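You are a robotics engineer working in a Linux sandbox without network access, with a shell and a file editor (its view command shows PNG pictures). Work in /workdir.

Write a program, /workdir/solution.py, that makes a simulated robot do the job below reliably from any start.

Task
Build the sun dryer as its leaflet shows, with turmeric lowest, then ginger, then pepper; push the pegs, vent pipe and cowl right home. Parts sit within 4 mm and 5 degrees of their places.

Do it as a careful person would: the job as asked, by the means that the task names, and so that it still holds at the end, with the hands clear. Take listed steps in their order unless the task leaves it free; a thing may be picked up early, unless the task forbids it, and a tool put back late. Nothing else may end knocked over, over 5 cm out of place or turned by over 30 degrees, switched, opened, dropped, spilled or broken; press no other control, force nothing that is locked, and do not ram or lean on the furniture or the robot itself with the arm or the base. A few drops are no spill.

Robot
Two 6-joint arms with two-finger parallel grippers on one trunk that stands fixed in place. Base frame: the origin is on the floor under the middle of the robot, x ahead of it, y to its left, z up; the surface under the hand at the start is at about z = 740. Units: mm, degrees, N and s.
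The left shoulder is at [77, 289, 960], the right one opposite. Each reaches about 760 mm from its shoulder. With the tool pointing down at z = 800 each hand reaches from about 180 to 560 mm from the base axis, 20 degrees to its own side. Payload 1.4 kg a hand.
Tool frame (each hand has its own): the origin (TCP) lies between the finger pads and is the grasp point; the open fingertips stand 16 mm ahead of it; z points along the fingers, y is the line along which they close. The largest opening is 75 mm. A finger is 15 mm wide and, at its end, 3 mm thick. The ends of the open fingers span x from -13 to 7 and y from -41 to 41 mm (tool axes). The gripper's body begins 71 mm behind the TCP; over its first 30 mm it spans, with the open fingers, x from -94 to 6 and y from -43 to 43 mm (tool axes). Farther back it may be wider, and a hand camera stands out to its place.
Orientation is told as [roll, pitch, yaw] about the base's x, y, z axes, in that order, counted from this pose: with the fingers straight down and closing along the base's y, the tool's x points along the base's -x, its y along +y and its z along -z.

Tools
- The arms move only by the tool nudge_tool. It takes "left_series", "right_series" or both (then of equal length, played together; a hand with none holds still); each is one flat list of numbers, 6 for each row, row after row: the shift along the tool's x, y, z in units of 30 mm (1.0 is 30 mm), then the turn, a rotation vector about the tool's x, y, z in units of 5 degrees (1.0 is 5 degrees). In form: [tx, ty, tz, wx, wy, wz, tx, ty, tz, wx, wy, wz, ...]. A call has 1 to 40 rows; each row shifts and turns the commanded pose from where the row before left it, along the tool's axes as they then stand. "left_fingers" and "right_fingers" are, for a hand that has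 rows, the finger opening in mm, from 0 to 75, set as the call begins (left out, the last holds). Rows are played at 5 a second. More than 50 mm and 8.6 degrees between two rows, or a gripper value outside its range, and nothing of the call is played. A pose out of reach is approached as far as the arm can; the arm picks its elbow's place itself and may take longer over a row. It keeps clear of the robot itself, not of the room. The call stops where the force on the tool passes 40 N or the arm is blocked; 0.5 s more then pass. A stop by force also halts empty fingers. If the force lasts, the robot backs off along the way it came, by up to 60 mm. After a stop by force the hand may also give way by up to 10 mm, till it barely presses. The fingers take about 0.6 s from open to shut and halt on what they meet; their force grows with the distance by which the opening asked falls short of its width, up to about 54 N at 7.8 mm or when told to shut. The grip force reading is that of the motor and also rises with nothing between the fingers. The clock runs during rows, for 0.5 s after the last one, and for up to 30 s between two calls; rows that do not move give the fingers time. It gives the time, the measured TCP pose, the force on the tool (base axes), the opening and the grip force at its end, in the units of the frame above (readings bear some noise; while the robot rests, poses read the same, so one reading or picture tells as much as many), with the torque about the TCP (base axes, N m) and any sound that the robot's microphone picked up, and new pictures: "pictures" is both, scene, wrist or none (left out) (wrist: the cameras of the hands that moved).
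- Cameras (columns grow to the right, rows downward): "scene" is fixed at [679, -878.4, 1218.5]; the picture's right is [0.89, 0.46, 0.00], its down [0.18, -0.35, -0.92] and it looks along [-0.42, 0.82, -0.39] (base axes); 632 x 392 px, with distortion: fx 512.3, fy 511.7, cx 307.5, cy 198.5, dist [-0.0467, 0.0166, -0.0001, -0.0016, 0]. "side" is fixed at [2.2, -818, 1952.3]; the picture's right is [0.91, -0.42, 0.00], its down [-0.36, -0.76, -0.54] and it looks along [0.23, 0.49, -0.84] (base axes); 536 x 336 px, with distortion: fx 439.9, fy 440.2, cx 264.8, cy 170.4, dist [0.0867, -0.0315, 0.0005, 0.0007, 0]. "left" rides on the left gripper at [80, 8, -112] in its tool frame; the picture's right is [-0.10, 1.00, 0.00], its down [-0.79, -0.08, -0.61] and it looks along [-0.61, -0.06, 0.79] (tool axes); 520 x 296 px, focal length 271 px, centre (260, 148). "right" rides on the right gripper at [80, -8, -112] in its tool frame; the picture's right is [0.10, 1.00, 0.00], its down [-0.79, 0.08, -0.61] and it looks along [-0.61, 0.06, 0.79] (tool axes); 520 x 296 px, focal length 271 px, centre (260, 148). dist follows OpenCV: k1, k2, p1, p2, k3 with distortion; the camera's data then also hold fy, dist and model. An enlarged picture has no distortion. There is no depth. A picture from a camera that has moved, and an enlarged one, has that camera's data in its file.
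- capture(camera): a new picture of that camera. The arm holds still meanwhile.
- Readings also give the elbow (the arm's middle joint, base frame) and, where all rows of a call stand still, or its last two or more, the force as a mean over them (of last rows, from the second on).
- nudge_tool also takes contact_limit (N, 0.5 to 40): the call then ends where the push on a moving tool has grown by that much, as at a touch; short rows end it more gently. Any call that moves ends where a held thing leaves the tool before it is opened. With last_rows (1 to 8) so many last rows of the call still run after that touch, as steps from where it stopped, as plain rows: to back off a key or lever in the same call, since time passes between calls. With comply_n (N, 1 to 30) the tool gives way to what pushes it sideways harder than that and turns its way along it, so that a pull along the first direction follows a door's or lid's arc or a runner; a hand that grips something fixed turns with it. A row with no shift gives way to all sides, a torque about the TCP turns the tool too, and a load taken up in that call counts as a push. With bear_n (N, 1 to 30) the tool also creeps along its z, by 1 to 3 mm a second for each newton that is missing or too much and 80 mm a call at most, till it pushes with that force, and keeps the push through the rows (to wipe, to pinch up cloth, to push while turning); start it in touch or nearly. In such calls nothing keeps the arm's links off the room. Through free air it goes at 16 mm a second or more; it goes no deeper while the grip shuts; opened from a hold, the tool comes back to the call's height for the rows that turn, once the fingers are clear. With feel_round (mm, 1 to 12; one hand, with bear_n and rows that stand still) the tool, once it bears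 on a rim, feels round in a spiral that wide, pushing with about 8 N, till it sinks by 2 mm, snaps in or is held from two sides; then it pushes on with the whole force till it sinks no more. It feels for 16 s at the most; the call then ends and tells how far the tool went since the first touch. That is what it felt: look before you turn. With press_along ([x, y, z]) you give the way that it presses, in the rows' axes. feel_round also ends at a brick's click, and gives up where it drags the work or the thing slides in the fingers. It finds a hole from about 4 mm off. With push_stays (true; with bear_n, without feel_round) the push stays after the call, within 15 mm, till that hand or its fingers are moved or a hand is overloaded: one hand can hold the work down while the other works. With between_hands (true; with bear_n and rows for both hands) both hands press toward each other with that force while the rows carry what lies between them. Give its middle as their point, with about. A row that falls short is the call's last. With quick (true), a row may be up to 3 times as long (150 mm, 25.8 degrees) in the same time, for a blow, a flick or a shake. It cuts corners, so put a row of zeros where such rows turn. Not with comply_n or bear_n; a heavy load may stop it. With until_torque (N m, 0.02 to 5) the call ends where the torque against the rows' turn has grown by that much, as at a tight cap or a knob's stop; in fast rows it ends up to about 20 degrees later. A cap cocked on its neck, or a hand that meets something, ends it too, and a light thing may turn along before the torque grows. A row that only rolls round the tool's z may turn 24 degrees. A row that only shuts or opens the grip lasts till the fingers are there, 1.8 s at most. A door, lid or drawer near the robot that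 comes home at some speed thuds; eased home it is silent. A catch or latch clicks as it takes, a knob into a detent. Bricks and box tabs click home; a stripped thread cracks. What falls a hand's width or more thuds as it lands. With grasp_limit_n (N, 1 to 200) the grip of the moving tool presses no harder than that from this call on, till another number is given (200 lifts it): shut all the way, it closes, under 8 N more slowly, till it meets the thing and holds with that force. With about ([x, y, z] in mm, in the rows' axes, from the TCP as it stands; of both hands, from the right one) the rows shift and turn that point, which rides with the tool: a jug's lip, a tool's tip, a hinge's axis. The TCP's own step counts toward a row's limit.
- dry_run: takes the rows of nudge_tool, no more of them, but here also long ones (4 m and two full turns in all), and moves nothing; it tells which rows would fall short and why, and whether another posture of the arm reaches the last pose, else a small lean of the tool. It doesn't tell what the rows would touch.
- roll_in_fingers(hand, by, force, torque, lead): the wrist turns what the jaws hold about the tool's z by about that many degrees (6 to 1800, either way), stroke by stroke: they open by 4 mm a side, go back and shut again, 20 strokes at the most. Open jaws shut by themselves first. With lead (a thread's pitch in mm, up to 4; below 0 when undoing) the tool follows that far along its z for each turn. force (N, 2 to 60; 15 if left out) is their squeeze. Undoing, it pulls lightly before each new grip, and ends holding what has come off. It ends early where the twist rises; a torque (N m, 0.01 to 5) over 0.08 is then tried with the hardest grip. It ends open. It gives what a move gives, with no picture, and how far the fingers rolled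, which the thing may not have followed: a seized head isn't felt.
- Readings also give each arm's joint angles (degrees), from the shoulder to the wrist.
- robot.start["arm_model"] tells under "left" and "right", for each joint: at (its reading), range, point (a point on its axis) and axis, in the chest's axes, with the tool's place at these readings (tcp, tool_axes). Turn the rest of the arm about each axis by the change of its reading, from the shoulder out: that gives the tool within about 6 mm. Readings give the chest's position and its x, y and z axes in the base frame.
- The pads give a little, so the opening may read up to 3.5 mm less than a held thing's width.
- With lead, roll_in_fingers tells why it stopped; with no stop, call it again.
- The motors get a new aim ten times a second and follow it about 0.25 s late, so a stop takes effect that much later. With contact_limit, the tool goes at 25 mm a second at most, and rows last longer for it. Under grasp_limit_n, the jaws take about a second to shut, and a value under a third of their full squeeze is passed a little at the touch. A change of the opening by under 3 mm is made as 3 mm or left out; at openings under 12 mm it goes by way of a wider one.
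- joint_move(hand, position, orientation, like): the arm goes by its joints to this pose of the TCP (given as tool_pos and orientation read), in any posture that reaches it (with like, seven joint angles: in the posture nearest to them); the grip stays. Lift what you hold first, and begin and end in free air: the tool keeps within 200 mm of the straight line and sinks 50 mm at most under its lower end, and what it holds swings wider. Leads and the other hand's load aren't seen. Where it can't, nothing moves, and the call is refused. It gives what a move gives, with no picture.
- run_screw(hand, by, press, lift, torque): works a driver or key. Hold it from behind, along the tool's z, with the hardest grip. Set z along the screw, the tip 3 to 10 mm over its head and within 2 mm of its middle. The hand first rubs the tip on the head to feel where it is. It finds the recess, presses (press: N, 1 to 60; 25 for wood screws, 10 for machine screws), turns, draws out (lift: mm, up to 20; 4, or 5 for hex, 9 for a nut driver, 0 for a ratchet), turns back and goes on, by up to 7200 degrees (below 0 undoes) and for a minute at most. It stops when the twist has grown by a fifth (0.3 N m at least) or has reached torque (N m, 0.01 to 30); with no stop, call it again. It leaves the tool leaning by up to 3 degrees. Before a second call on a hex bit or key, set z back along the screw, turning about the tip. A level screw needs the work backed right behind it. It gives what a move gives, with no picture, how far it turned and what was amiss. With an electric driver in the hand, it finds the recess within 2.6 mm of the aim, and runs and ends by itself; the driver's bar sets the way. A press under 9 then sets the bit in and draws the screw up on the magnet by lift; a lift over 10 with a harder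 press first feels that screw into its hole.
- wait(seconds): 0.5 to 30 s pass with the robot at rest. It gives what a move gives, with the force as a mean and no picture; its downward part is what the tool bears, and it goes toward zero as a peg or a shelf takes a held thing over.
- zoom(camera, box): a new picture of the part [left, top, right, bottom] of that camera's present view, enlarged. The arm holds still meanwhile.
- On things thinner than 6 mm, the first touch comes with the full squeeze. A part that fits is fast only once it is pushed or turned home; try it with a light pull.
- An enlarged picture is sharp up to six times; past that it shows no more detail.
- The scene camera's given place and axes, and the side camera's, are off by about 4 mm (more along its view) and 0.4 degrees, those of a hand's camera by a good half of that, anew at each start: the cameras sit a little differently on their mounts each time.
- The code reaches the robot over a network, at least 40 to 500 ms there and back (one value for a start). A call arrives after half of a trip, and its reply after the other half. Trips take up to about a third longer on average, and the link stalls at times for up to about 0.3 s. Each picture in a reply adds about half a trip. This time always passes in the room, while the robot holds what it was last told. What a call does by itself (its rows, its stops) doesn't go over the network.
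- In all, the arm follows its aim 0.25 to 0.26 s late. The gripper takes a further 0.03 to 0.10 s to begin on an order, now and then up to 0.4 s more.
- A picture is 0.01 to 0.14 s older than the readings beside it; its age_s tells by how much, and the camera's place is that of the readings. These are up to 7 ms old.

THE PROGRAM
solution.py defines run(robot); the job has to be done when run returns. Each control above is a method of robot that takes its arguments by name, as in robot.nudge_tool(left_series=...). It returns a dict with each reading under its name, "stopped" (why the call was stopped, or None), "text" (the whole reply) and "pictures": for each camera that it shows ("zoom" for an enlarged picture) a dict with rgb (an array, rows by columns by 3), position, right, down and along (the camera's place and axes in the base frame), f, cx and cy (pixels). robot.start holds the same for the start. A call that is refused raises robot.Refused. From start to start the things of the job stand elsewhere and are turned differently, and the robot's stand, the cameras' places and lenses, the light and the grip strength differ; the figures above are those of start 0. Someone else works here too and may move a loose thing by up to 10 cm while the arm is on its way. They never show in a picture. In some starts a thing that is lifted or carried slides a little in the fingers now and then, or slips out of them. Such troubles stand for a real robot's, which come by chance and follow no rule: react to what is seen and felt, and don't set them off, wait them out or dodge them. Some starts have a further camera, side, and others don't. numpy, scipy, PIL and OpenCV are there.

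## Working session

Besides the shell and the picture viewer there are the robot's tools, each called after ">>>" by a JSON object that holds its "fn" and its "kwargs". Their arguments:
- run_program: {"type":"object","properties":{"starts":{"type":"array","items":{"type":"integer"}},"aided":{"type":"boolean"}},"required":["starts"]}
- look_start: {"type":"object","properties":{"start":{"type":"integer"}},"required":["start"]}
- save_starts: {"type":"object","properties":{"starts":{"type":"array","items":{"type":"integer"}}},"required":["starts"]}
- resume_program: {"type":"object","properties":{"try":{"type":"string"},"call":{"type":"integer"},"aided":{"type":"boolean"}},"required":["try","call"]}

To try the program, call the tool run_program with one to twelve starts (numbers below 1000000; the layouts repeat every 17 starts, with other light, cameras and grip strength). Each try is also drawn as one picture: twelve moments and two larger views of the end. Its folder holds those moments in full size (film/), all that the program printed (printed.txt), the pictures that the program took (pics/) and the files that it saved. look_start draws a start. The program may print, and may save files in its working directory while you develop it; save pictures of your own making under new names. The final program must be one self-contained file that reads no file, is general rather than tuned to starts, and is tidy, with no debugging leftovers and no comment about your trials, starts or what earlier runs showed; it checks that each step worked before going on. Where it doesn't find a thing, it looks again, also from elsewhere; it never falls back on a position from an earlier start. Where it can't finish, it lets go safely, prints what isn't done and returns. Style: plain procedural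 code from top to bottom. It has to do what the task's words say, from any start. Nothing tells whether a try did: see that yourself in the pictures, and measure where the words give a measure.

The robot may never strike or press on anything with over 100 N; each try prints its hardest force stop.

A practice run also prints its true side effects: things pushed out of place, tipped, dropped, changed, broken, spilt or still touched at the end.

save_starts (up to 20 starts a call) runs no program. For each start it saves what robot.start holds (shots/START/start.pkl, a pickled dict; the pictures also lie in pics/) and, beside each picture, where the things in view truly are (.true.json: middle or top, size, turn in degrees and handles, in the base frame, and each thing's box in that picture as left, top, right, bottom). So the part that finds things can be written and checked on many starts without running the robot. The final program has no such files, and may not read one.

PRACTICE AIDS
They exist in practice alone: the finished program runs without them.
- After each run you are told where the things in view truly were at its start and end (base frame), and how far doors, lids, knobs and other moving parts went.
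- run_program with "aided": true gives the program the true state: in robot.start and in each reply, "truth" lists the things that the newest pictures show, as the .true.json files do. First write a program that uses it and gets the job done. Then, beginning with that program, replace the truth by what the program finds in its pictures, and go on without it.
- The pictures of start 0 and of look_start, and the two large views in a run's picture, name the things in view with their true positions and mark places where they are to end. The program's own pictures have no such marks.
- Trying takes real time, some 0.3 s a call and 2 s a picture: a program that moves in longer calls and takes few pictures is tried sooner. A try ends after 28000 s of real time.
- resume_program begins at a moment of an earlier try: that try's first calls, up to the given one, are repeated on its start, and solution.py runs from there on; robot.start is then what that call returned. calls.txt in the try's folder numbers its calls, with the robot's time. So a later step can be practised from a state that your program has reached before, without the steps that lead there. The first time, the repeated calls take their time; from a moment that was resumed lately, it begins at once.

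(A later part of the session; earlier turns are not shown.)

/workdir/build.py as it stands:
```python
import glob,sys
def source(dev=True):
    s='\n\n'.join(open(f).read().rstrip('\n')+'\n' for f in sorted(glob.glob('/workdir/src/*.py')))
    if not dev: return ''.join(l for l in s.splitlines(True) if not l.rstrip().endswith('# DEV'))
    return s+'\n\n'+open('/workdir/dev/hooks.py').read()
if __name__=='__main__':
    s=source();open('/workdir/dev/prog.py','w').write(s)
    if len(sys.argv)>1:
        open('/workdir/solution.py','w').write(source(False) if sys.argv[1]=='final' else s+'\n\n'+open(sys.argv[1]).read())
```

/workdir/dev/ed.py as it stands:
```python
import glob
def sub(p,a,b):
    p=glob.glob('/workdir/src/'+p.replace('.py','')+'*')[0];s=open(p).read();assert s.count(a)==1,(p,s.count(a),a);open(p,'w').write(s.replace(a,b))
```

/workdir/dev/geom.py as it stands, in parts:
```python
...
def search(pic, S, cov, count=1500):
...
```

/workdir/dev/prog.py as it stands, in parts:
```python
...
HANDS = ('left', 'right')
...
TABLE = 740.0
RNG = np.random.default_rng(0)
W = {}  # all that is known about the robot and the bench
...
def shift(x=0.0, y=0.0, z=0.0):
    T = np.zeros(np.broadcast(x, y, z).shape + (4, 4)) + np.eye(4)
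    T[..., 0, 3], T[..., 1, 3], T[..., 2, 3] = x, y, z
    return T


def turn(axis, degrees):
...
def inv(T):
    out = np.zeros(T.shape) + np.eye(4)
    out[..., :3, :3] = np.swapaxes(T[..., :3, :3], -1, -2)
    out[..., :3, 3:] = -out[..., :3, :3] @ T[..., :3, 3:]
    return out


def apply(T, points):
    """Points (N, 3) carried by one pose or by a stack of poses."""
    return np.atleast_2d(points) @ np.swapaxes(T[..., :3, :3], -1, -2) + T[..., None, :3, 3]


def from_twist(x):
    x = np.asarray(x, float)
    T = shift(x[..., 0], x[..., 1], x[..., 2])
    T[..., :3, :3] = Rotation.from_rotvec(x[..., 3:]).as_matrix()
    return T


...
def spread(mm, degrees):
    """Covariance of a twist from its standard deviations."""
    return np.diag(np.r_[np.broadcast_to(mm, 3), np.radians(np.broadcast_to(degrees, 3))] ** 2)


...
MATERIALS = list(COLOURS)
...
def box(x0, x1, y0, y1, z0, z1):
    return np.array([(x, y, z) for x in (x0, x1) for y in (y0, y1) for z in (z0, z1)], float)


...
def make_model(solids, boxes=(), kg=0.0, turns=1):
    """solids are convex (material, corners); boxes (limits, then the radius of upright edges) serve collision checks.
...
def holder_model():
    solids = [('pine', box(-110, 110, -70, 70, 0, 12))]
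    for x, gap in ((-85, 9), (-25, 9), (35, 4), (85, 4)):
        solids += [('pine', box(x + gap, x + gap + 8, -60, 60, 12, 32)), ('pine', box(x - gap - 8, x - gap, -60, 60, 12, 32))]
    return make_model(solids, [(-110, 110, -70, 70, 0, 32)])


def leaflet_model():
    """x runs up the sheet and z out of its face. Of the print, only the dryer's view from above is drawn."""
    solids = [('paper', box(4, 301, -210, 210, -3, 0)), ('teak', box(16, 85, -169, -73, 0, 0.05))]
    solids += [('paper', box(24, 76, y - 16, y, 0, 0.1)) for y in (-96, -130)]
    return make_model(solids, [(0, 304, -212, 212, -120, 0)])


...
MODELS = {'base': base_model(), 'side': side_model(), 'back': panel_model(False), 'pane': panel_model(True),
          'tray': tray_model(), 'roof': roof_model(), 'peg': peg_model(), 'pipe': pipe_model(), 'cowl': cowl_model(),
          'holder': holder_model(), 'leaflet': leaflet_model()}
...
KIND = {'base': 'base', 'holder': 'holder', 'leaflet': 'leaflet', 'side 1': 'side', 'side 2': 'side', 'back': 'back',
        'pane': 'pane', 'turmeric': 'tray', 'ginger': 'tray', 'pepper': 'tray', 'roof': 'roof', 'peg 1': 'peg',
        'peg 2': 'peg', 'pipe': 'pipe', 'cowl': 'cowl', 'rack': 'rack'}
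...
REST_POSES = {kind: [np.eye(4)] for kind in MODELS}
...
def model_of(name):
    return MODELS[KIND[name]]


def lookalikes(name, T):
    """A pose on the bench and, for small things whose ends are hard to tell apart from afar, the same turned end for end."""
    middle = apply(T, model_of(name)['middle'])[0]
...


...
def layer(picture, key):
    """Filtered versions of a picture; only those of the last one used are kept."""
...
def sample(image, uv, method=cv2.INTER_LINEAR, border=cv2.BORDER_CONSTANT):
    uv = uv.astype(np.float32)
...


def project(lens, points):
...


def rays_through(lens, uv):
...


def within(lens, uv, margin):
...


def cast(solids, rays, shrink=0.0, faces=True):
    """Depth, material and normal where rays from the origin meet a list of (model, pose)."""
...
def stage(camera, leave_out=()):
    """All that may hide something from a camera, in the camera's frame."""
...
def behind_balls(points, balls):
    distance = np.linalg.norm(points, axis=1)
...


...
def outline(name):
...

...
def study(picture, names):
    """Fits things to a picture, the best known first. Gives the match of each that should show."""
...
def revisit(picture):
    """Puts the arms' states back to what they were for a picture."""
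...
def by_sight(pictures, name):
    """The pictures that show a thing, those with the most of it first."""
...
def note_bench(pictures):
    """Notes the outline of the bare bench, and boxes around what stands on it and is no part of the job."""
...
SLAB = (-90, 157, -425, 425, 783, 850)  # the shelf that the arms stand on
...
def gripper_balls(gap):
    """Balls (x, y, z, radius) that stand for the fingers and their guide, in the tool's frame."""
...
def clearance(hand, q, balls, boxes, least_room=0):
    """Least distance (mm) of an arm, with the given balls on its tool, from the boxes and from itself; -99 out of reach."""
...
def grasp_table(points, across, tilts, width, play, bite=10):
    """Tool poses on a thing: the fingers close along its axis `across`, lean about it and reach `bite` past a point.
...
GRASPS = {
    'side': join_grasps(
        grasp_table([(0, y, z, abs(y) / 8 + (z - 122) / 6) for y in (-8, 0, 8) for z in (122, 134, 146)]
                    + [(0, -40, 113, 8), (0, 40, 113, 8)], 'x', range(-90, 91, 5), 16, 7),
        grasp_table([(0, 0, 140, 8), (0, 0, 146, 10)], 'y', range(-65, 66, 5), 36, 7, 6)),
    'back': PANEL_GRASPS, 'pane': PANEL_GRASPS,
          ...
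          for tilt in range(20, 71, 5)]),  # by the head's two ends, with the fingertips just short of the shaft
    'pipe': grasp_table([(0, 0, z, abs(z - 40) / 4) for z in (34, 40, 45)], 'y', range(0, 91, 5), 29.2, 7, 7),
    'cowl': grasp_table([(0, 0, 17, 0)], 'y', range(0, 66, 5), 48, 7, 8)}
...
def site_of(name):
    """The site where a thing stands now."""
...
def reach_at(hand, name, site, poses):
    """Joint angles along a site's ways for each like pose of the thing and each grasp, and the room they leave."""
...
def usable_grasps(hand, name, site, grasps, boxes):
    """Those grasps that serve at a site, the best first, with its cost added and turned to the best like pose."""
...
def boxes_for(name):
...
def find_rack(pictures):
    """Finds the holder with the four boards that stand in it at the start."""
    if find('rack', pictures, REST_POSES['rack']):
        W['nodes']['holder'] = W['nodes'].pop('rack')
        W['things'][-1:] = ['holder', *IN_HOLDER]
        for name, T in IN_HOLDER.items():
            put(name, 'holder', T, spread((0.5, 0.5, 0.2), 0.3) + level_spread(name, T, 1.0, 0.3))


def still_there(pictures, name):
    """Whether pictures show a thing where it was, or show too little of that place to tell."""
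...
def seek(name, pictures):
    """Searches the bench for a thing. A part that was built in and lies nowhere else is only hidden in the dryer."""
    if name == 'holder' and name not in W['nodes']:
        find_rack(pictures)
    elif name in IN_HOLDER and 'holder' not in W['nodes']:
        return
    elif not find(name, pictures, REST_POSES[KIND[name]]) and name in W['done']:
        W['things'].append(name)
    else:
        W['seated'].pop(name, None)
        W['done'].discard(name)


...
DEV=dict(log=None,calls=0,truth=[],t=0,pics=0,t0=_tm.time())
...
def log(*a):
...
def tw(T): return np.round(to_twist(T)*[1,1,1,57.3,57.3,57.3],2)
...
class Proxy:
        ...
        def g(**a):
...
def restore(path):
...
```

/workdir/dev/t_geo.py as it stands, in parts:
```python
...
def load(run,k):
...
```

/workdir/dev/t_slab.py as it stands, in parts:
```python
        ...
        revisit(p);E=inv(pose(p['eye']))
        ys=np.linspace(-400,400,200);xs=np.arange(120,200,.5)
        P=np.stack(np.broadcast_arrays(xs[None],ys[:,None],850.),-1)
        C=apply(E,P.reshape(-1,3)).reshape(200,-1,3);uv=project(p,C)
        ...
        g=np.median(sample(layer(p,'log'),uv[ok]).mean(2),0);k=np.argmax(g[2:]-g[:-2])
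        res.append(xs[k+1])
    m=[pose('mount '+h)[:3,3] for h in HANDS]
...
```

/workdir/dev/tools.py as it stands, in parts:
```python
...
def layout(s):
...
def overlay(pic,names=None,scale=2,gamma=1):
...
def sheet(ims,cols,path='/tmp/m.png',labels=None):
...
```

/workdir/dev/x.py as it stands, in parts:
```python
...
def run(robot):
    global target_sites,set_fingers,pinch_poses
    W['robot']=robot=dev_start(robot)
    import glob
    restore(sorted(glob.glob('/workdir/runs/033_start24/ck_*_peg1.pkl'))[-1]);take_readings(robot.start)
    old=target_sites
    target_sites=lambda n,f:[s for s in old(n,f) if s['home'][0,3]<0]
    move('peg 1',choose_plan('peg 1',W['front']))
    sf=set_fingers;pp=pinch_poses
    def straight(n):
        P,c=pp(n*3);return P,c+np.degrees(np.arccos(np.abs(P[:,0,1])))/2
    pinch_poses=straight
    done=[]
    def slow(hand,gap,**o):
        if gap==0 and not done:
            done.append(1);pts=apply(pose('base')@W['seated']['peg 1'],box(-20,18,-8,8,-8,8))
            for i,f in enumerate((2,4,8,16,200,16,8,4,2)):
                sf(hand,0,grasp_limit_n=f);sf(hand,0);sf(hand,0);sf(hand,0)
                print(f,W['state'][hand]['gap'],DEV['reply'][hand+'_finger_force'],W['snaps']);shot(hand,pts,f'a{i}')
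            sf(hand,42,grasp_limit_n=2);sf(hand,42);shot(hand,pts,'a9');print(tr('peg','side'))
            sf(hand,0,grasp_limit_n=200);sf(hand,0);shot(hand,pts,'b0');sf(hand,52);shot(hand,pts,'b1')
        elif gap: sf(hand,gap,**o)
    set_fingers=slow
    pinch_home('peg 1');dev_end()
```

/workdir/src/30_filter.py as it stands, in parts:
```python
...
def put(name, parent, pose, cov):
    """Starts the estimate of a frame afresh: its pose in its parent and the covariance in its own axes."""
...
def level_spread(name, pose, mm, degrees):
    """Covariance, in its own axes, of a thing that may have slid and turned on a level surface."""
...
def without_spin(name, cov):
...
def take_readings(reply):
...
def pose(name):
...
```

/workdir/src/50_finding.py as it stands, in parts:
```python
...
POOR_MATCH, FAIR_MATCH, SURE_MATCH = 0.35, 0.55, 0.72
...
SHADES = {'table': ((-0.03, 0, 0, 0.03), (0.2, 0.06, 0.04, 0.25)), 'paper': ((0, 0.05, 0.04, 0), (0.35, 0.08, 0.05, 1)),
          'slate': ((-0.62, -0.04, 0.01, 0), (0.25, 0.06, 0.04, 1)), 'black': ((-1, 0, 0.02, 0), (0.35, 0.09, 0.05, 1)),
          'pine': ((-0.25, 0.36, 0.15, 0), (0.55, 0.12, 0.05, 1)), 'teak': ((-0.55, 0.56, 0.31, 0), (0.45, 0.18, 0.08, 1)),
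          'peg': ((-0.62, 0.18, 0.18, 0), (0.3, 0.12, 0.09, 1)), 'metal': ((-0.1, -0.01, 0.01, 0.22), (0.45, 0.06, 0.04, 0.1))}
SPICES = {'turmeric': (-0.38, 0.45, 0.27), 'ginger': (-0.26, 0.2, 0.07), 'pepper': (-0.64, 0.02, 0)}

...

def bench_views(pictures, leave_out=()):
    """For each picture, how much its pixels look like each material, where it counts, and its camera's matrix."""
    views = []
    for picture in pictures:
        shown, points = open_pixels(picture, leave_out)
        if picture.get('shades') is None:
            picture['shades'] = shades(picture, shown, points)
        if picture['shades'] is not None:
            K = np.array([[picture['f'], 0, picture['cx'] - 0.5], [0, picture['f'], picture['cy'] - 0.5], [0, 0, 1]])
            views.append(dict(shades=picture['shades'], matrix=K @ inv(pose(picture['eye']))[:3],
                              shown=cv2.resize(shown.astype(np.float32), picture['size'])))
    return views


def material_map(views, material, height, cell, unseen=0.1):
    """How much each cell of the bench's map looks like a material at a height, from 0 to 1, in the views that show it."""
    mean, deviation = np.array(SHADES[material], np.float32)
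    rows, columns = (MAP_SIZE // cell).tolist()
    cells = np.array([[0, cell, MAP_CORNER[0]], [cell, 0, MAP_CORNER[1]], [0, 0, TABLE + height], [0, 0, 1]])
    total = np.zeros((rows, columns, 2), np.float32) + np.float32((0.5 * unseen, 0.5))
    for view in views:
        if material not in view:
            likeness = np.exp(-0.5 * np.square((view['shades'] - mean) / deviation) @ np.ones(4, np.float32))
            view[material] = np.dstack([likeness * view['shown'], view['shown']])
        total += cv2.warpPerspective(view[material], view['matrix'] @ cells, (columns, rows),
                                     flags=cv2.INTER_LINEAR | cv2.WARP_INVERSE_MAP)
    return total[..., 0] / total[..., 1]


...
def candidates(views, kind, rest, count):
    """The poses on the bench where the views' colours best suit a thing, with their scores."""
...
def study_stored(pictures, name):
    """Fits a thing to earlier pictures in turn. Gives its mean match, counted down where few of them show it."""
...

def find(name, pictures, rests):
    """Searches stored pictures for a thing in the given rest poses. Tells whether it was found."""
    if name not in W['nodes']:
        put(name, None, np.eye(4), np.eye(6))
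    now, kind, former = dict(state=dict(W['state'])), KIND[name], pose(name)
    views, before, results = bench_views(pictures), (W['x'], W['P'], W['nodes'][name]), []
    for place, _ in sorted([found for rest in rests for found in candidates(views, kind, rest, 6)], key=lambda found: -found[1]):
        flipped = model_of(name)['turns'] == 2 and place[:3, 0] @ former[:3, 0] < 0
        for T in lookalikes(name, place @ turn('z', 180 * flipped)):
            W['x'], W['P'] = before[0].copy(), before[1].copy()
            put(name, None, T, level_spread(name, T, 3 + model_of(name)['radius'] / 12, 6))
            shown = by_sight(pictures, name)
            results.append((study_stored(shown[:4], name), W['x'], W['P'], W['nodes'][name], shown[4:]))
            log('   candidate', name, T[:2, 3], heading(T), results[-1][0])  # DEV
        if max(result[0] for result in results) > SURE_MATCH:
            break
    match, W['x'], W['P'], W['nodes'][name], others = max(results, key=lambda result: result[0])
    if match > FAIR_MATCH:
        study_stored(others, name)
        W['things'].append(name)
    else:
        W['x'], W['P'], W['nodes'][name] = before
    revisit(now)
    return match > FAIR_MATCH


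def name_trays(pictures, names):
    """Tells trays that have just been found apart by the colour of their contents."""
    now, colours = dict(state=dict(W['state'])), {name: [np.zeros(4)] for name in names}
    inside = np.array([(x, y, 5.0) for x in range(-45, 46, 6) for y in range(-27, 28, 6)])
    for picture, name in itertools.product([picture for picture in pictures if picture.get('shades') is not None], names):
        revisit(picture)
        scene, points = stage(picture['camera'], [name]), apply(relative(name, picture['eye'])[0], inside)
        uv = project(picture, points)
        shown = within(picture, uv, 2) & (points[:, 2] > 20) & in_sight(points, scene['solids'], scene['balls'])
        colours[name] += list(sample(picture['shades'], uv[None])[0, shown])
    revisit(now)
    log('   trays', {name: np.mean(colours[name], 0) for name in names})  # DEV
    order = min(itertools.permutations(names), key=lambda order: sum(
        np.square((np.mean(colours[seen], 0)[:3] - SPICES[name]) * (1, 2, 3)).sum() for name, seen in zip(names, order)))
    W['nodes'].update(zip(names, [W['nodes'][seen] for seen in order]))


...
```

```bash
cd /workdir/dev && sed -i 's/850\.),-1)/783.),-1)/; s/np.arange(120,200,.5)/np.arange(135,180,.5)/; s/res.append(xs\[k+1\])/res.append(float(xs[k+1]))/' t_slab.py && python3 t_slab.py && cat > t_x.py <<'E'
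from tools import *
for k in (465,506,547):
    d,p,names=pickle.load(open(f'/workdir/runs/035_start102/snap/{k}.pkl','rb'));W.clear();W.update(d)
    E=pose(p['eye']);g=layer(p,'log').mean(2)
    for u in (30,200):
        col=g[:,u-2:u+3].mean(1);v=np.argmax(col[2:]-col[:-2])+1
        r=E[:3,:3]@rays_through(p,np.array([[u,v]],float))[0]
        print(k,E[:3,3],[ (z,(E[:3,3]+r*(z-E[2,3])/r[2])[0].round(1)) for z in (840,850,860,870)])
E
python3 t_x.py
```

```text
035_start102 [ 43. 302. 962.] [  54. -299.  959.] edge [155.0, 154.5, 155.0, 137.5, 150.5, 155.0, 155.0, 155.0, 173.0] edge-mount 106.6
035_start103 [ 61. 299. 956.] [  47. -303.  959.] edge [165.0, 153.0, 153.0, 139.0, 152.5, 152.0, 152.0, 138.0] edge-mount 98.0
035_start107 [ 44. 300. 959.] [  58. -298.  955.] edge [147.0, 147.0, 148.0, 139.0, 142.5, 142.0, 141.5, 142.0] edge-mount 91.5
035_start108 [ 50. 298. 962.] [  65. -306.  954.] edge [167.0, 155.0, 154.5, 152.0, 150.0, 171.5, 155.5, 154.5, 153.0] edge-mount 97.2
035_start110 [ 63. 300. 959.] [  48. -300.  961.] edge [166.0, 155.5, 155.5, 151.5, 165.5, 151.5, 152.5, 151.5] edge-mount 98.8
035_start111 [ 73. 300. 956.] [  59. -298.  959.] edge [168.0, 172.5, 171.5, 156.5, 155.0, 154.0, 154.5, 150.5] edge-mount 89.8
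035_start112 [ 49. 298. 960.] [  63. -305.  957.] edge [166.0, 156.5, 155.5, 143.5, 165.5, 156.5, 157.0, 155.0] edge-mount 100.5
035_start115 [ 41. 298. 962.] [  71. -304.  957.] edge [161.5, 156.0, 154.0, 138.5, 151.0, 161.5, 156.5, 157.0, 154.5] edge-mount 99.9
/033_start19 [ 58. 299. 962.] [  73. -301.  958.] edge [169.5, 175.0, 159.5, 158.5, 169.5, 160.5, 161.5, 158.5] edge-mount 95.3
/033_start20 [ 42. 301. 962.] [  76. -300.  952.] edge [178.0, 153.5, 154.0, 135.5, 148.0, 171.5, 151.0, 151.5, 148.0] edge-mount 92.6
/033_start21 [ 41. 301. 963.] [  48. -299.  961.] edge [165.5, 150.0, 168.0, 174.0, 144.5, 149.0, 149.0, 147.5, 137.0] edge-mount 104.6
/033_start24 [ 56. 300. 958.] [  54. -297.  959.] edge [150.5, 144.5, 145.0, 142.5, 163.5, 144.0, 144.5, 142.0] edge-mount 89.5
/033_start27 [ 44. 302. 958.] [  54. -300.  957.] edge [174.0, 150.0, 149.5, 174.0, 159.0, 146.5, 147.5, 146.0] edge-mount 100.7
/033_start31 [ 65. 298. 956.] [  53. -306.  959.] edge [161.0, 153.0, 151.5, 148.5, 159.0, 151.5, 151.5, 136.5] edge-mount 92.5
465 [135.13 -24.83 943.82] [(840, np.float64(165.2)), (850, np.float64(162.3)), (860, np.float64(159.4)), (870, np.float64(156.5))]
465 [135.13 -24.83 943.82] [(840, np.float64(165.1)), (850, np.float64(162.2)), (860, np.float64(159.4)), (870, np.float64(156.5))]
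506 [142.03 -22.01 902.85] [(840, np.float64(166.4)), (850, np.float64(162.6)), (860, np.float64(158.7)), (870, np.float64(154.8))]
506 [142.03 -22.01 902.85] [(840, np.float64(166.4)), (850, np.float64(162.5)), (860, np.float64(158.7)), (870, np.float64(154.8))]
547 [136.64 -24.01 946.6 ] [(840, np.float64(164.4)), (850, np.float64(161.8)), (860, np.float64(159.2)), (870, np.float64(156.6))]
547 [136.64 -24.01 946.6 ] [(840, np.float64(164.4)), (850, np.float64(161.8)), (860, np.float64(159.2)), (870, np.float64(156.6))]
```

```bash
cd /workdir/dev && cat > t_slab.py <<'E'
from tools import *
ims=[]
for run in ['035_start102','035_start111','035_start107','033_start24']:
    xs=np.arange(130,185,.5);zs=np.arange(760,880,.5);S=np.zeros((len(zs),len(xs)));n=0
    for f in glob.glob(f'/workdir/runs/{run}/snap/*.pkl'):
        d,p,names=pickle.load(open(f,'rb'));W.clear();W.update(d)
        if len(W['things'])<12: continue
        revisit(p);E=inv(pose(p['eye']));acc=np.zeros_like(S);cnt=np.zeros_like(S)
        g=cv2.GaussianBlur(layer(p,'log').mean(2),(0,0),.7);G=np.hypot(cv2.Sobel(g,-1,1,0),cv2.Sobel(g,-1,0,1))
        for y in np.linspace(-400,400,41):
            P=np.stack(np.broadcast_arrays(xs[None],y,zs[:,None]),-1);C=apply(E,P.reshape(-1,3)).reshape(*S.shape,3);uv=project(p,C)
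            ok=within(p,uv,3)&(C[...,2]>30)
            if ok.mean()>.3: acc+=np.minimum(sample(G,uv),.8)*ok;cnt+=ok
        if cnt.max()>3: S+=acc/np.maximum(cnt,3);n+=1
    print(run,n)
    im=np.uint8(255*(S-S.min())/(S.max()-S.min()))[::-1];im=cv2.cvtColor(cv2.resize(im,None,fx=2.6,fy=2.6),cv2.COLOR_GRAY2RGB)
    for z in range(760,880,10): cv2.putText(im,str(z),(0,int((880-z)*5.2)+4),0,.35,(255,255,0))
    for x in range(140,185,10): cv2.putText(im,'|'+str(x),(int((x-130)*5.2)-2,10),0,.35,(255,255,0))
    ims.append(im)
sheet(ims,4)
E
python3 t_slab.py
```

```text
035_start102 71
035_start111 131
035_start107 29
033_start24 70
```

View /tmp/m.png

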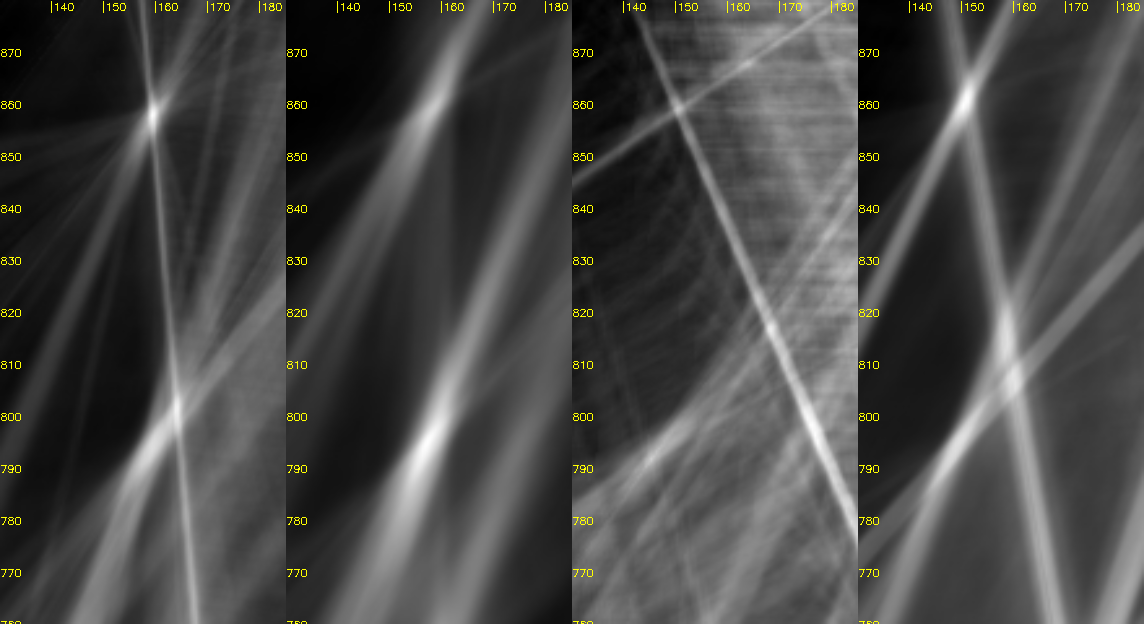

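```bash
cd /workdir && grep -n "SLAB\|ROOM\b" src/*.py && python3 - <<'E'
import sys;sys.path.insert(0,'dev')
from ed import sub
sub('60_plan',"""SLAB = (-90, 157, -425, 425, 783, 850)  # the shelf that the arms stand on
SLAB_MODEL = make_model([('robot', box(*SLAB))], [SLAB])
ROOM = [SLAB + (0,), (-200, 1000, -1500, 1500, 0, TABLE, 0), (850, 1000, -1500, 1500, 0, 2000, 0)]
""","""ROOM = [(-200, 1000, -1500, 1500, 0, TABLE, 0), (850, 1000, -1500, 1500, 0, 2000, 0)]  # the bench and the wall
""")
sub('40_vision',"    solids.append((SLAB_MODEL, to_camera))\n","")
sub('65_sites',"ROOM[:1] + W['unseen']","W['unseen']")
sub('20_models',"""          'holder': holder_model(), 'leaflet': leaflet_model()}""","""          'holder': holder_model(), 'leaflet': leaflet_model(),
          'shelf': make_model([('robot', box(-245, 0, -425, 425, -65, 0))], [(-245, 2, -428, 428, -67, 2)])}""")
sub('20_models',"'rack': 'rack'}","'rack': 'rack', 'shelf': 'shelf'}")
sub('20_models',"RUNNERS = (30, 62, 94)\n","RUNNERS = (30, 62, 94)\nSHELF = shift(155, 0, 860)  # the front edge of the robot's own shelf, on which its arms stand\n")
sub('30_filter',"things=[], unseen","things=['shelf'], unseen")
sub('30_filter',"    take_readings(start)\n","    put('shelf', None, SHELF, spread((7, 4, 1), (0.1, 0.1, 0.3)))\n    take_readings(start)\n")
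sub('90_job',"            note_bench(pictures)\n","            still_there(new, 'shelf')\n            note_bench(pictures)\n")
E
python3 build.py; cd dev; cat > t_slab.py <<'E'
from tools import *
ims=[];lab=[]
for run in sorted(glob.glob('/workdir/runs/035_*'))+['/workdir/runs/033_start24']:
    d,pics,truth=pickle.load(open(run+'/survey_done.pkl','rb'));W.clear();W.update(d)
    put('shelf', None, SHELF, spread((7, 4, 1), (0.1, 0.1, 0.3)));W['things'].append('shelf');b0=pose('base')[:3,3]
    P=by_sight(pics[:15],'shelf');o=[]
    for p in P[:5]:
        revisit(p);o.append(round(study(p,['shelf']).get('shelf',0),2))
    t=layout(int(run.split('start')[1]))['base'][:3,3]
    print(run[-8:],[p['camera'][0] for p in P[:5]],np.array(o),tw(pose('shelf')),'true x',(pose('shelf')[0,3]+t[0]-pose('base')[0,3]).round(1))
    if len(ims)<4:
        for p in P[:2]: revisit(p);ims.append(overlay(p,['shelf'],1.15,.6))
sheet(ims,2)
E
python3 t_slab.py
```

```text
src/40_vision.py:78:    solids.append((SLAB_MODEL, to_camera))
src/60_plan.py:3:SLAB = (-90, 157, -425, 425, 783, 850)  # the shelf that the arms stand on
src/60_plan.py:4:SLAB_MODEL = make_model([('robot', box(*SLAB))], [SLAB])
src/60_plan.py:5:ROOM = [SLAB + (0,), (-200, 1000, -1500, 1500, 0, TABLE, 0), (850, 1000, -1500, 1500, 0, 2000, 0)]
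src/60_plan.py:13:TRAVEL_ROOM = 16.0
src/60_plan.py:52:    found = [(np.eye(4), np.array(limits, float), 0.0) for limits in ROOM + W['unseen']]
src/60_plan.py:120:    most = min(TRAVEL_ROOM, 4 + 0.06 * np.linalg.norm(ends[0][0] - ends[1][0]))
src/60_plan.py:147:    works = (np.minimum.accumulate(rooms, 1) > room - 1) & (rooms > TRAVEL_ROOM + 6)
src/60_plan.py:162:        keep = (room > TRAVEL_ROOM + 6) | ((np.arange(len(stops)) < 20) & (room > rooms.min() - 1))
src/60_plan.py:193:    first, last = [way_out(hand, q, room, balls, boxes) if room < TRAVEL_ROOM + 3 else [q] for q, room in zip((start, goal), rooms)]
src/65_sites.py:65:    boxes = [(np.eye(4), np.array(limits, float), 0.0) for limits in ROOM[:1] + W['unseen']]
start102 ['s', 'l', 'r', 'r', 'l'] [0.8  0.57 0.6  0.92 0.91] [158.85   4.58 857.29  -0.19   0.02   0.1 ] true x 162.4
start103 ['s', 'r', 'l', 'r', 'l'] [0.74 0.04 0.87 0.07 0.96] [160.4    6.91 858.4   -0.09  -0.03   0.31] true x 166.6
start107 ['s', 'r', 'l', 'r', 'l'] [0.7  0.52 1.   0.87 1.  ] [151.08   6.8  859.26  -0.05   0.13  -0.36] true x 163.1
start108 ['s', 'l', 'r', 'l', 'r'] [0.71 0.33 0.85 0.85 0.93] [159.64 -11.94 860.26   0.16   0.03  -0.13] true x 162.9
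start110 ['s', 'l', 'r', 'r', 'l'] [0.59 0.85 0.49 0.89 0.92] [158.73   7.57 859.14  -0.04   0.14  -0.17] true x 163.6
start111 ['s', 'r', 'l', 'r', 'l'] [0.8  0.64 0.71 0.99 1.  ] [157.17  -3.01 856.52   0.18   0.05   0.18] true x 161.7
start112 ['s', 'l', 'r', 'l', 'r'] [0.73 0.4  0.89 0.87 0.95] [161.05 -12.09 859.36   0.2    0.01  -0.1 ] true x 160.1
start115 ['s', 'l', 'r', 'l', 'l'] [0.69 0.41 0.59 0.81 0.91] [161.18  -3.25 857.49   0.22   0.03   0.21] true x 162.6
_start24 ['s', 'r', 'l', 'r', 'l'] [0.69 0.51 0.85 0.9  0.93] [150.65   9.85 859.27  -0.08   0.13  -0.07] true x 163.1
```

View /tmp/m.png

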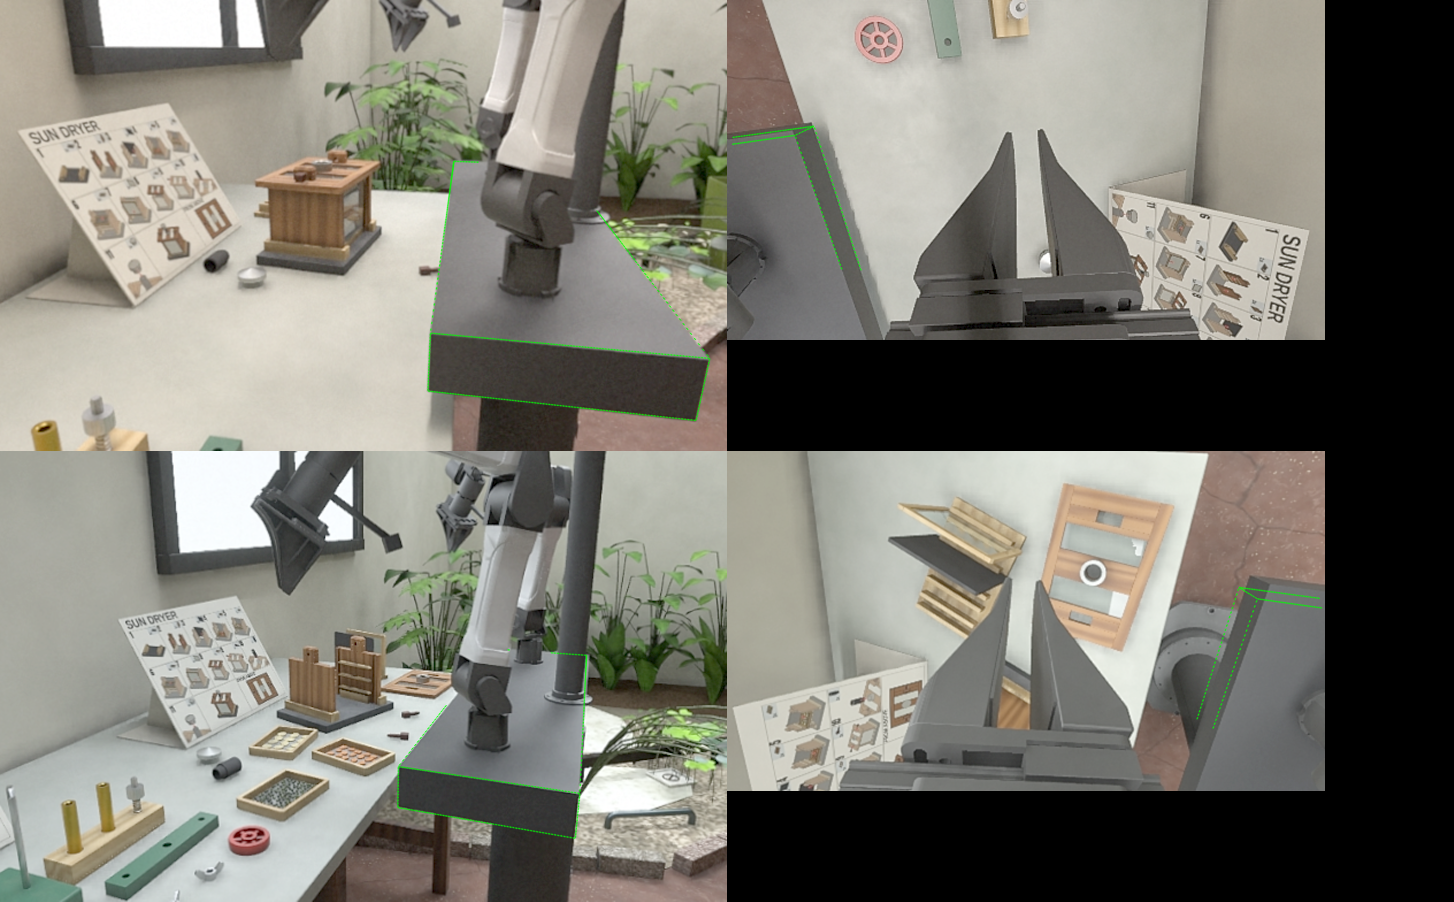

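```bash
cd /workdir && python3 - <<'E'
import sys;sys.path.insert(0,'dev')
from ed import sub
sub('20_models',"box(-245, 0, -425, 425, -65, 0))], [(-245, 2, -428, 428, -67, 2)])}","box(-245, 0, -433, 433, -65, 0))], [(-245, 1.5, -435, 435, -66, 1)])}")
sub('20_models',"shift(155, 0, 860)","shift(160, 0, 859)")
E
python3 build.py; cd dev; python3 t_slab.py | cut -c1-140; cat > t_x.py <<'E'
from tools import *
restore(sorted(glob.glob('/workdir/runs/035_start115/ck_*'))[0])
put('shelf', None, SHELF, spread((7, 4, 1), (0.1, 0.1, 0.3)));W['things'].append('shelf')
print([pose('mount '+h)[:3,3] for h in HANDS],tw(pose('pipe')),W['unseen'])
name='pipe';S=site_of(name);B=boxes_for(name)
for h in HANDS:
    G=GRASPS['pipe'];q,room=reach_at(h,name,S,G['poses']);print(h,(room>1.5).sum(),(room>-5).sum(),room.max(),len(usable_grasps(h,name,S,G,B[h])['costs']))
    for k,g in zip(*np.nonzero(room>1.5)):
        print(k*15,tw(G['poses'][g]),room[k,g].round(),[clearance(h,q[i,k,g][None],gripper_balls(43),B[h]).round(1) for i in range(3)])
E
python3 t_x.py | head -50
```

```text
start102 ['s', 'l', 'r', 'r', 'l'] [0.8  1.   0.96 1.   1.  ] [159.21   0.39 857.54  -0.07   0.07   0.06] true x 162.6
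start103 ['s', 'r', 'l', 'r', 'l'] [0.74 0.42 0.87 0.05 0.97] [160.53  -0.29 858.17  -0.07  -0.02   0.29] true x 166.7
start107 ['s', 'r', 'l', 'r', 'l'] [0.7  0.89 1.   1.   1.  ] [151.28  -0.09 858.6    0.01   0.16  -0.39] true x 163.1
start108 ['s', 'l', 'r', 'l', 'r'] [0.7  0.42 0.6  0.88 0.93] [159.58  -6.4  859.7    0.02   0.    -0.15] true x 162.6
start110 ['s', 'l', 'r', 'l', 'r'] [0.59 0.85 0.86 0.92 0.96] [158.31   0.25 858.08  -0.01   0.15  -0.22] true x 163.1
start111 ['s', 'l', 'r', 'r', 'l'] [0.77 1.   0.94 1.   1.  ] [157.6   -0.56 857.07   0.02   0.07   0.23] true x 161.9
start112 ['s', 'l', 'r', 'l', 'r'] [0.74 0.85 0.9  0.95 0.95] [159.95  -3.97 857.29   0.03   0.02   0.03] true x 158.8
start115 ['s', 'l', 'r', 'l', 'l'] [0.7  0.84 0.87 0.92 0.92] [161.06   0.06 857.61   0.03   0.06   0.21] true x 162.3
_start24 ['s', 'r', 'l', 'r', 'l'] [0.7  0.88 0.84 0.94 0.93] [150.49   1.5  858.23  -0.04   0.13  -0.12] true x 162.9
[array([ 41.21, 297.21, 963.67]), array([  71.42, -302.47,  959.16])] [ 536.91    7.41  754.63 -123.45   -8.   -123.45] [(np.float64(277.0), np.float64(346.0), np.float64(396.0), np.float64(468.0), 0, 775.0, 0), (np.float64(307.0), np.float64(325.0), np.float64(510.0), np.float64(528.0), 0, 775.0, 0), (np.float64(382.0), np.float64(430.0), np.float64(390.0), np.float64(633.0), 0, 775.0, 0), (np.float64(469.0), np.float64(547.0), np.float64(414.0), np.float64(633.0), 0, 775.0, 0), (np.float64(643.0), np.float64(691.0), np.float64(540.0), np.float64(573.0), 0, 775.0, 0), (np.float64(736.0), np.float64(793.0), np.float64(183.0), np.float64(222.0), 0, 775.0, 0), (np.float64(283.0), np.float64(337.0), np.float64(399.0), np.float64(447.0), 0, 860.0, 0), (np.float64(385.0), np.float64(433.0), np.float64(393.0), np.float64(636.0), 0, 860.0, 0),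 (np.float64(472.0), np.float64(529.0), np.float64(417.0), np.float64(636.0), 0, 860.0, 0), (np.float64(667.0), np.float64(694.0), np.float64(543.0), np.float64(564.0), 0, 860.0, 0), (np.float64(745.0), np.float64(796.0), np.float64(186.0), np.float64(225.0), 0, 860.0, 0)]
left 13 20 15.560285666231454 0
270 [   8.86    0.     35.56   -0.   -100.01   -0.  ] 2.0 [array([-37.5]), array([-30.7]), array([-14.4])]
270 [  8.97   0.    34.78  -0.   -95.01  -0.  ] 8.0 [array([-36.3]), array([-22.2]), array([-13.4])]
270 [  9.     0.    34.    -0.   -90.01  -0.  ] 12.0 [array([-35.8]), array([-23.1]), array([-19.])]
270 [   9.     -0.     34.    127.29   -0.   -127.29] 2.0 [array([-42.8]), array([-38.8]), array([-20.4])]
270 [   8.86    0.     41.56   -0.   -100.01   -0.  ] 2.0 [array([-39.5]), array([-33.1]), array([-19.4])]
270 [  8.97   0.    40.78  -0.   -95.01  -0.  ] 7.0 [array([-36.4]), array([-25.8]), array([-13.2])]
270 [  9.     0.    40.    -0.   -90.01  -0.  ] 13.0 [array([-35.8]), array([-20.1]), array([-14.2])]
270 [  8.97   0.    45.78  -0.   -95.01  -0.  ] 7.0 [array([-36.4]), array([-28.2]), array([-18.1])]
270 [  9.     0.    45.    -0.   -90.01  -0.  ] 13.0 [array([-35.8]), array([-19.]), array([-12.9])]
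285 [   9.     -0.     34.    127.29   -0.   -127.29] 16.0 [array([-19.]), array([-7.6]), array([6.2])]
285 [   9.     -0.     40.    127.29   -0.   -127.29] 14.0 [array([-19.]), array([-10.4]), array([1.])]
285 [   9.     -0.     45.    127.29   -0.   -127.29] 8.0 [array([-19.]), array([-14.6]), array([-3.2])]
300 [   9.     -0.     34.    127.29   -0.   -127.29] 3.0 [array([-4.9]), array([7.1]), array([18.5])]
right 0 3 0.33257455357464494 0
```

```bash
cd /workdir && python3 - <<'E'
import sys;sys.path.insert(0,'dev')
from ed import sub
sub('60_plan',"""    'pipe': grasp_table([(0, 0, z, abs(z - 40) / 4) for z in (34, 40, 45)], 'y', range(0, 91, 5), 29.2, 7, 7),""",
"""    'pipe': grasp_table([(0, 0, z, abs(z - 40) / 4) for z in (24, 34, 40, 45)], 'y', range(0, 181, 5), 29.2, 7, 7),""")
s=open('/workdir/src/50_finding.py').read()
a=s.index('def find(name');b=s.index('def name_trays')
s=s[:a]+'''def resting_places(pictures, name):
    """Poses on the bench where a thing may rest, the likeliest first, each with its covariance."""
    views, model, places = bench_views(pictures), model_of(name), []
    for T, _ in sorted([found for rest in REST_POSES[KIND[name]] for found in candidates(views, KIND[name], rest, 6)],
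                       key=lambda found: -found[1]):
        flipped = model['turns'] == 2 and T[:3, 0] @ pose(name)[:3, 0] < 0
        places.append([(like, level_spread(name, like, 3 + model['radius'] / 12, 6))
                       for like in lookalikes(name, T @ turn('z', 180 * flipped))])
    return places


def colour_clue(picture, material):
    """Where a picture shows a material, where something known accounts for it, and how far away the known things are."""
    revisit(picture)
    scene, small = stage(picture['camera']), np.array(picture['size']) // 2
    rays = rays_through(picture, (np.indices(small).T.reshape(-1, 2) + 0.5) * picture['size'] / small - 0.5)
    depth, known, _ = cast(scene['solids'], rays)
    depth = np.where(behind_balls(rays * 2000, scene['balls']), 0, np.minimum(depth, 2000))
    depth, known = [cv2.resize(np.float32(values.reshape(small[::-1])), picture['size'], interpolation=cv2.INTER_NEAREST)
                    for values in (depth, known == MATERIALS.index(material))]
    shown = np.where(cv2.dilate(known, np.ones((5, 5))) > 0, np.float32(NO_CLUE), likeness(picture['shades'], material))
    return dict(picture=picture, to_camera=scene['to_camera'], shown=shown, depth=cv2.erode(depth, np.ones((3, 3))))


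def fallen_places(pictures, name):
    """Poses of any kind, about where a thing was last known, that cover its colour in all pictures; each with its covariance."""
    model, last, count = model_of(name), pose(name), 1500
    ends = model['corners'][model['edges'][model['edges'][:, 0] < sum(
        len(corners) for material, corners in model['solids'] if material == model['solids'][0][0])]]
    lengths, part = np.linalg.norm(ends[:, 0] - ends[:, 1], axis=1), RNG.random((90, 1))
    ends = ends[RNG.choice(len(ends), 90, p=lengths / lengths.sum())]
    points, middle = ends[:, 0] * part + ends[:, 1] * (1 - part) - model['middle'], apply(last, model['middle'])[0]
    clues = [colour_clue(picture, model['solids'][0][0]) for picture in pictures if picture.get('shades') is not None
             and within(picture, project(picture, apply(inv(picture['pose']), (*middle[:2], TABLE + 40))), 0)[0]][:12]

    def score(poses, blur):
        total = np.zeros(len(poses))
        for clue in clues:
            seen = apply(clue['to_camera'] @ poses, points)
            maps = np.dstack([np.log((cv2.GaussianBlur(clue['shown'], (0, 0), blur) + 0.08) / (NO_CLUE + 0.08)), clue['depth']])
            values = sample(maps, project(clue['picture'], seen))
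            total += (values[..., 0] * (seen[..., 2] < values[..., 1] + 3)).mean(1)
        return total - np.maximum(TABLE - apply(poses, points)[..., 2].min(1), 0) / 10

    places = []
    for lean in (0.2, 0.2, 0.5, 0.5, 1.5, 1.5):
        poses = from_twist(np.column_stack([middle + RNG.normal(0, 45, (count, 3)), RNG.normal(0, lean, (count, 3))]))
        poses[:, :3, :3] = poses[:, :3, :3] @ last[:3, :3]
        lowest = apply(poses, points)[..., 2].min(1)
        poses[:, 2, 3] += TABLE + RNG.random(count) ** 2 * max(outline(name)[:, 2].min() - TABLE, 35) - lowest
        for mm in np.geomspace(20, 1.5, 14):
            best = poses[np.argsort(-score(poses, 0.6 + mm / 4))[:60]]
            steps = RNG.normal(0, mm, (600, 6)) * np.repeat([0.6, 1 / model['radius']], 3) * RNG.random((600, 1))
            poses = np.concatenate([best, best[(60 * RNG.random(600) ** 2).astype(int)] @ from_twist(steps)])
        places += [[(poses[0] @ flip @ shift(*-model['middle']), without_spin(name, spread(3, 200 / model['radius']))) for flip in MISTAKEN[KIND[name]]]]
    return places


def find(name, pictures, search):
    """Searches stored pictures for a thing, trying its model at the places that a search gives. Tells whether it was found."""
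    if name not in W['nodes']:
        put(name, None, np.eye(4), np.eye(6))
    now, before, results = dict(state=dict(W['state'])), (W['x'], W['P'], W['nodes'][name]), []
    for likes in search(pictures, name):
        for T, cov in likes:
            W['x'], W['P'] = before[0].copy(), before[1].copy()
            put(name, None, T, cov)
            shown = by_sight(pictures, name)
            results.append((study_stored(shown[:4], name), W['x'], W['P'], W['nodes'][name], shown[4:]))
            log('   candidate', name, tw(pose(name)), results[-1][0])  # DEV
        if max(result[0] for result in results) > SURE_MATCH:
            break
    match, W['x'], W['P'], W['nodes'][name], others = max(results, key=lambda result: result[0])
    if match > FAIR_MATCH:
        study_stored(others, name)
        W['things'].append(name)
    else:
        W['x'], W['P'], W['nodes'][name] = before
    revisit(now)
    return match > FAIR_MATCH


'''+s[b:]
open('/workdir/src/50_finding.py','w').write(s)
sub('50_finding','''    mean, deviation = np.array(SHADES[material], np.float32)
    rows''','''    rows''')
sub('50_finding','''            likeness = np.exp(-0.5 * np.square((view['shades'] - mean) / deviation) @ np.ones(4, np.float32))
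            view[material] = np.dstack([likeness * view['shown'], view['shown']])
''','''            view[material] = np.dstack([likeness(view['shades'], material) * view['shown'], view['shown']])
''')
sub('50_finding','''def bench_views(''','''def likeness(colours, material):
    mean, deviation = np.array(SHADES[material], np.float32)
    return np.exp(-0.5 * np.square((colours - mean) / deviation) @ np.ones(4, np.float32))


def bench_views(''')
sub('50_finding',"SPICES =","NO_CLUE = 0.2  # the likeness that speaks neither for nor against a thing\nMISTAKEN = {k:[np.eye(4)] for k in MODELS}\nMISTAKEN['side']=[np.eye(4),turn('z',180)]\nSPICES =")
sub('50_finding',"apply(inv(picture['pose']),","apply(inv(picture['seen from']),")
sub('40_vision',"state=dict(W['state']))","state=dict(W['state']), **{'seen from': pose('eye ' + camera)})")
sub('90_job',"find('rack', pictures, REST_POSES['rack'])","find('rack', pictures, resting_places)")
sub('90_job',"    elif not find(name, pictures, REST_POSES[KIND[name]]) and name in W['done']:","    elif not (find(name, pictures, resting_places) or known and find(name, pictures, fallen_places)) and name in W['done']:")
sub('90_job',"    if name == 'holder' and name not in W['nodes']:\n","    known = name in W['nodes']\n    if name == 'holder' and name not in W['nodes']:\n")
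E
python3 build.py; ls runs/035_start111/snap | sed 's/.pkl//' | sort -n | awk '$1>385 && $1<440' | tr '\n' ' '; python3 - <<'E'
import pickle,glob,json
print(sorted(glob.glob('/workdir/runs/035_start111/ck*')))
E
ls runs/035_start111/ runs/035_start111/pics | head -30
```

```text
392 392b 426 426b 426bb 426bbb 426bbbb 426bbbbb 426bbbbbb 426bbbbbbb 426bbbbbbbb 426bbbbbbbbb 426bbbbbbbbbb 426bbbbbbbbbbb 426bbbbbbbbbbbb 426bbbbbbbbbbbbb 426bbbbbbbbbbbbbb ['/workdir/runs/035_start111/ck_0033_side1.pkl', '/workdir/runs/035_start111/ck_0052_hoverside1.pkl', '/workdir/runs/035_start111/ck_0069_side2.pkl', '/workdir/runs/035_start111/ck_0094_hoverside2.pkl', '/workdir/runs/035_start111/ck_0114_hoverside2.pkl', '/workdir/runs/035_start111/ck_0128_back.pkl', '/workdir/runs/035_start111/ck_0150_hoverback.pkl', '/workdir/runs/035_start111/ck_0171_turmeric.pkl', '/workdir/runs/035_start111/ck_0192_hoverturmeric.pkl', '/workdir/runs/035_start111/ck_0203_turmeric.pkl', '/workdir/runs/035_start111/ck_0223_hoverturmeric.pkl', '/workdir/runs/035_start111/ck_0247_ginger.pkl', '/workdir/runs/035_start111/ck_0269_hoverginger.pkl', '/workdir/runs/035_start111/ck_0293_pepper.pkl', '/workdir/runs/035_start111/ck_0332_pepper.pkl', '/workdir/runs/035_start111/ck_0352_hoverpepper.pkl', '/workdir/runs/035_start111/ck_0375_pane.pkl', '/workdir/runs/035_start111/ck_0733_end.pkl']
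runs/035_start111/:
calls.txt
ck_0033_side1.pkl
ck_0052_hoverside1.pkl
ck_0069_side2.pkl
ck_0094_hoverside2.pkl
ck_0114_hoverside2.pkl
ck_0128_back.pkl
ck_0150_hoverback.pkl
ck_0171_turmeric.pkl
ck_0192_hoverturmeric.pkl
ck_0203_turmeric.pkl
ck_0223_hoverturmeric.pkl
ck_0247_ginger.pkl
ck_0269_hoverginger.pkl
ck_0293_pepper.pkl
ck_0332_pepper.pkl
ck_0352_hoverpepper.pkl
ck_0375_pane.pkl
ck_0733_end.pkl
film
film.png
log.txt
pics
printed.txt
snap
solution.py
survey_done.pkl

runs/035_start111/pics:
```

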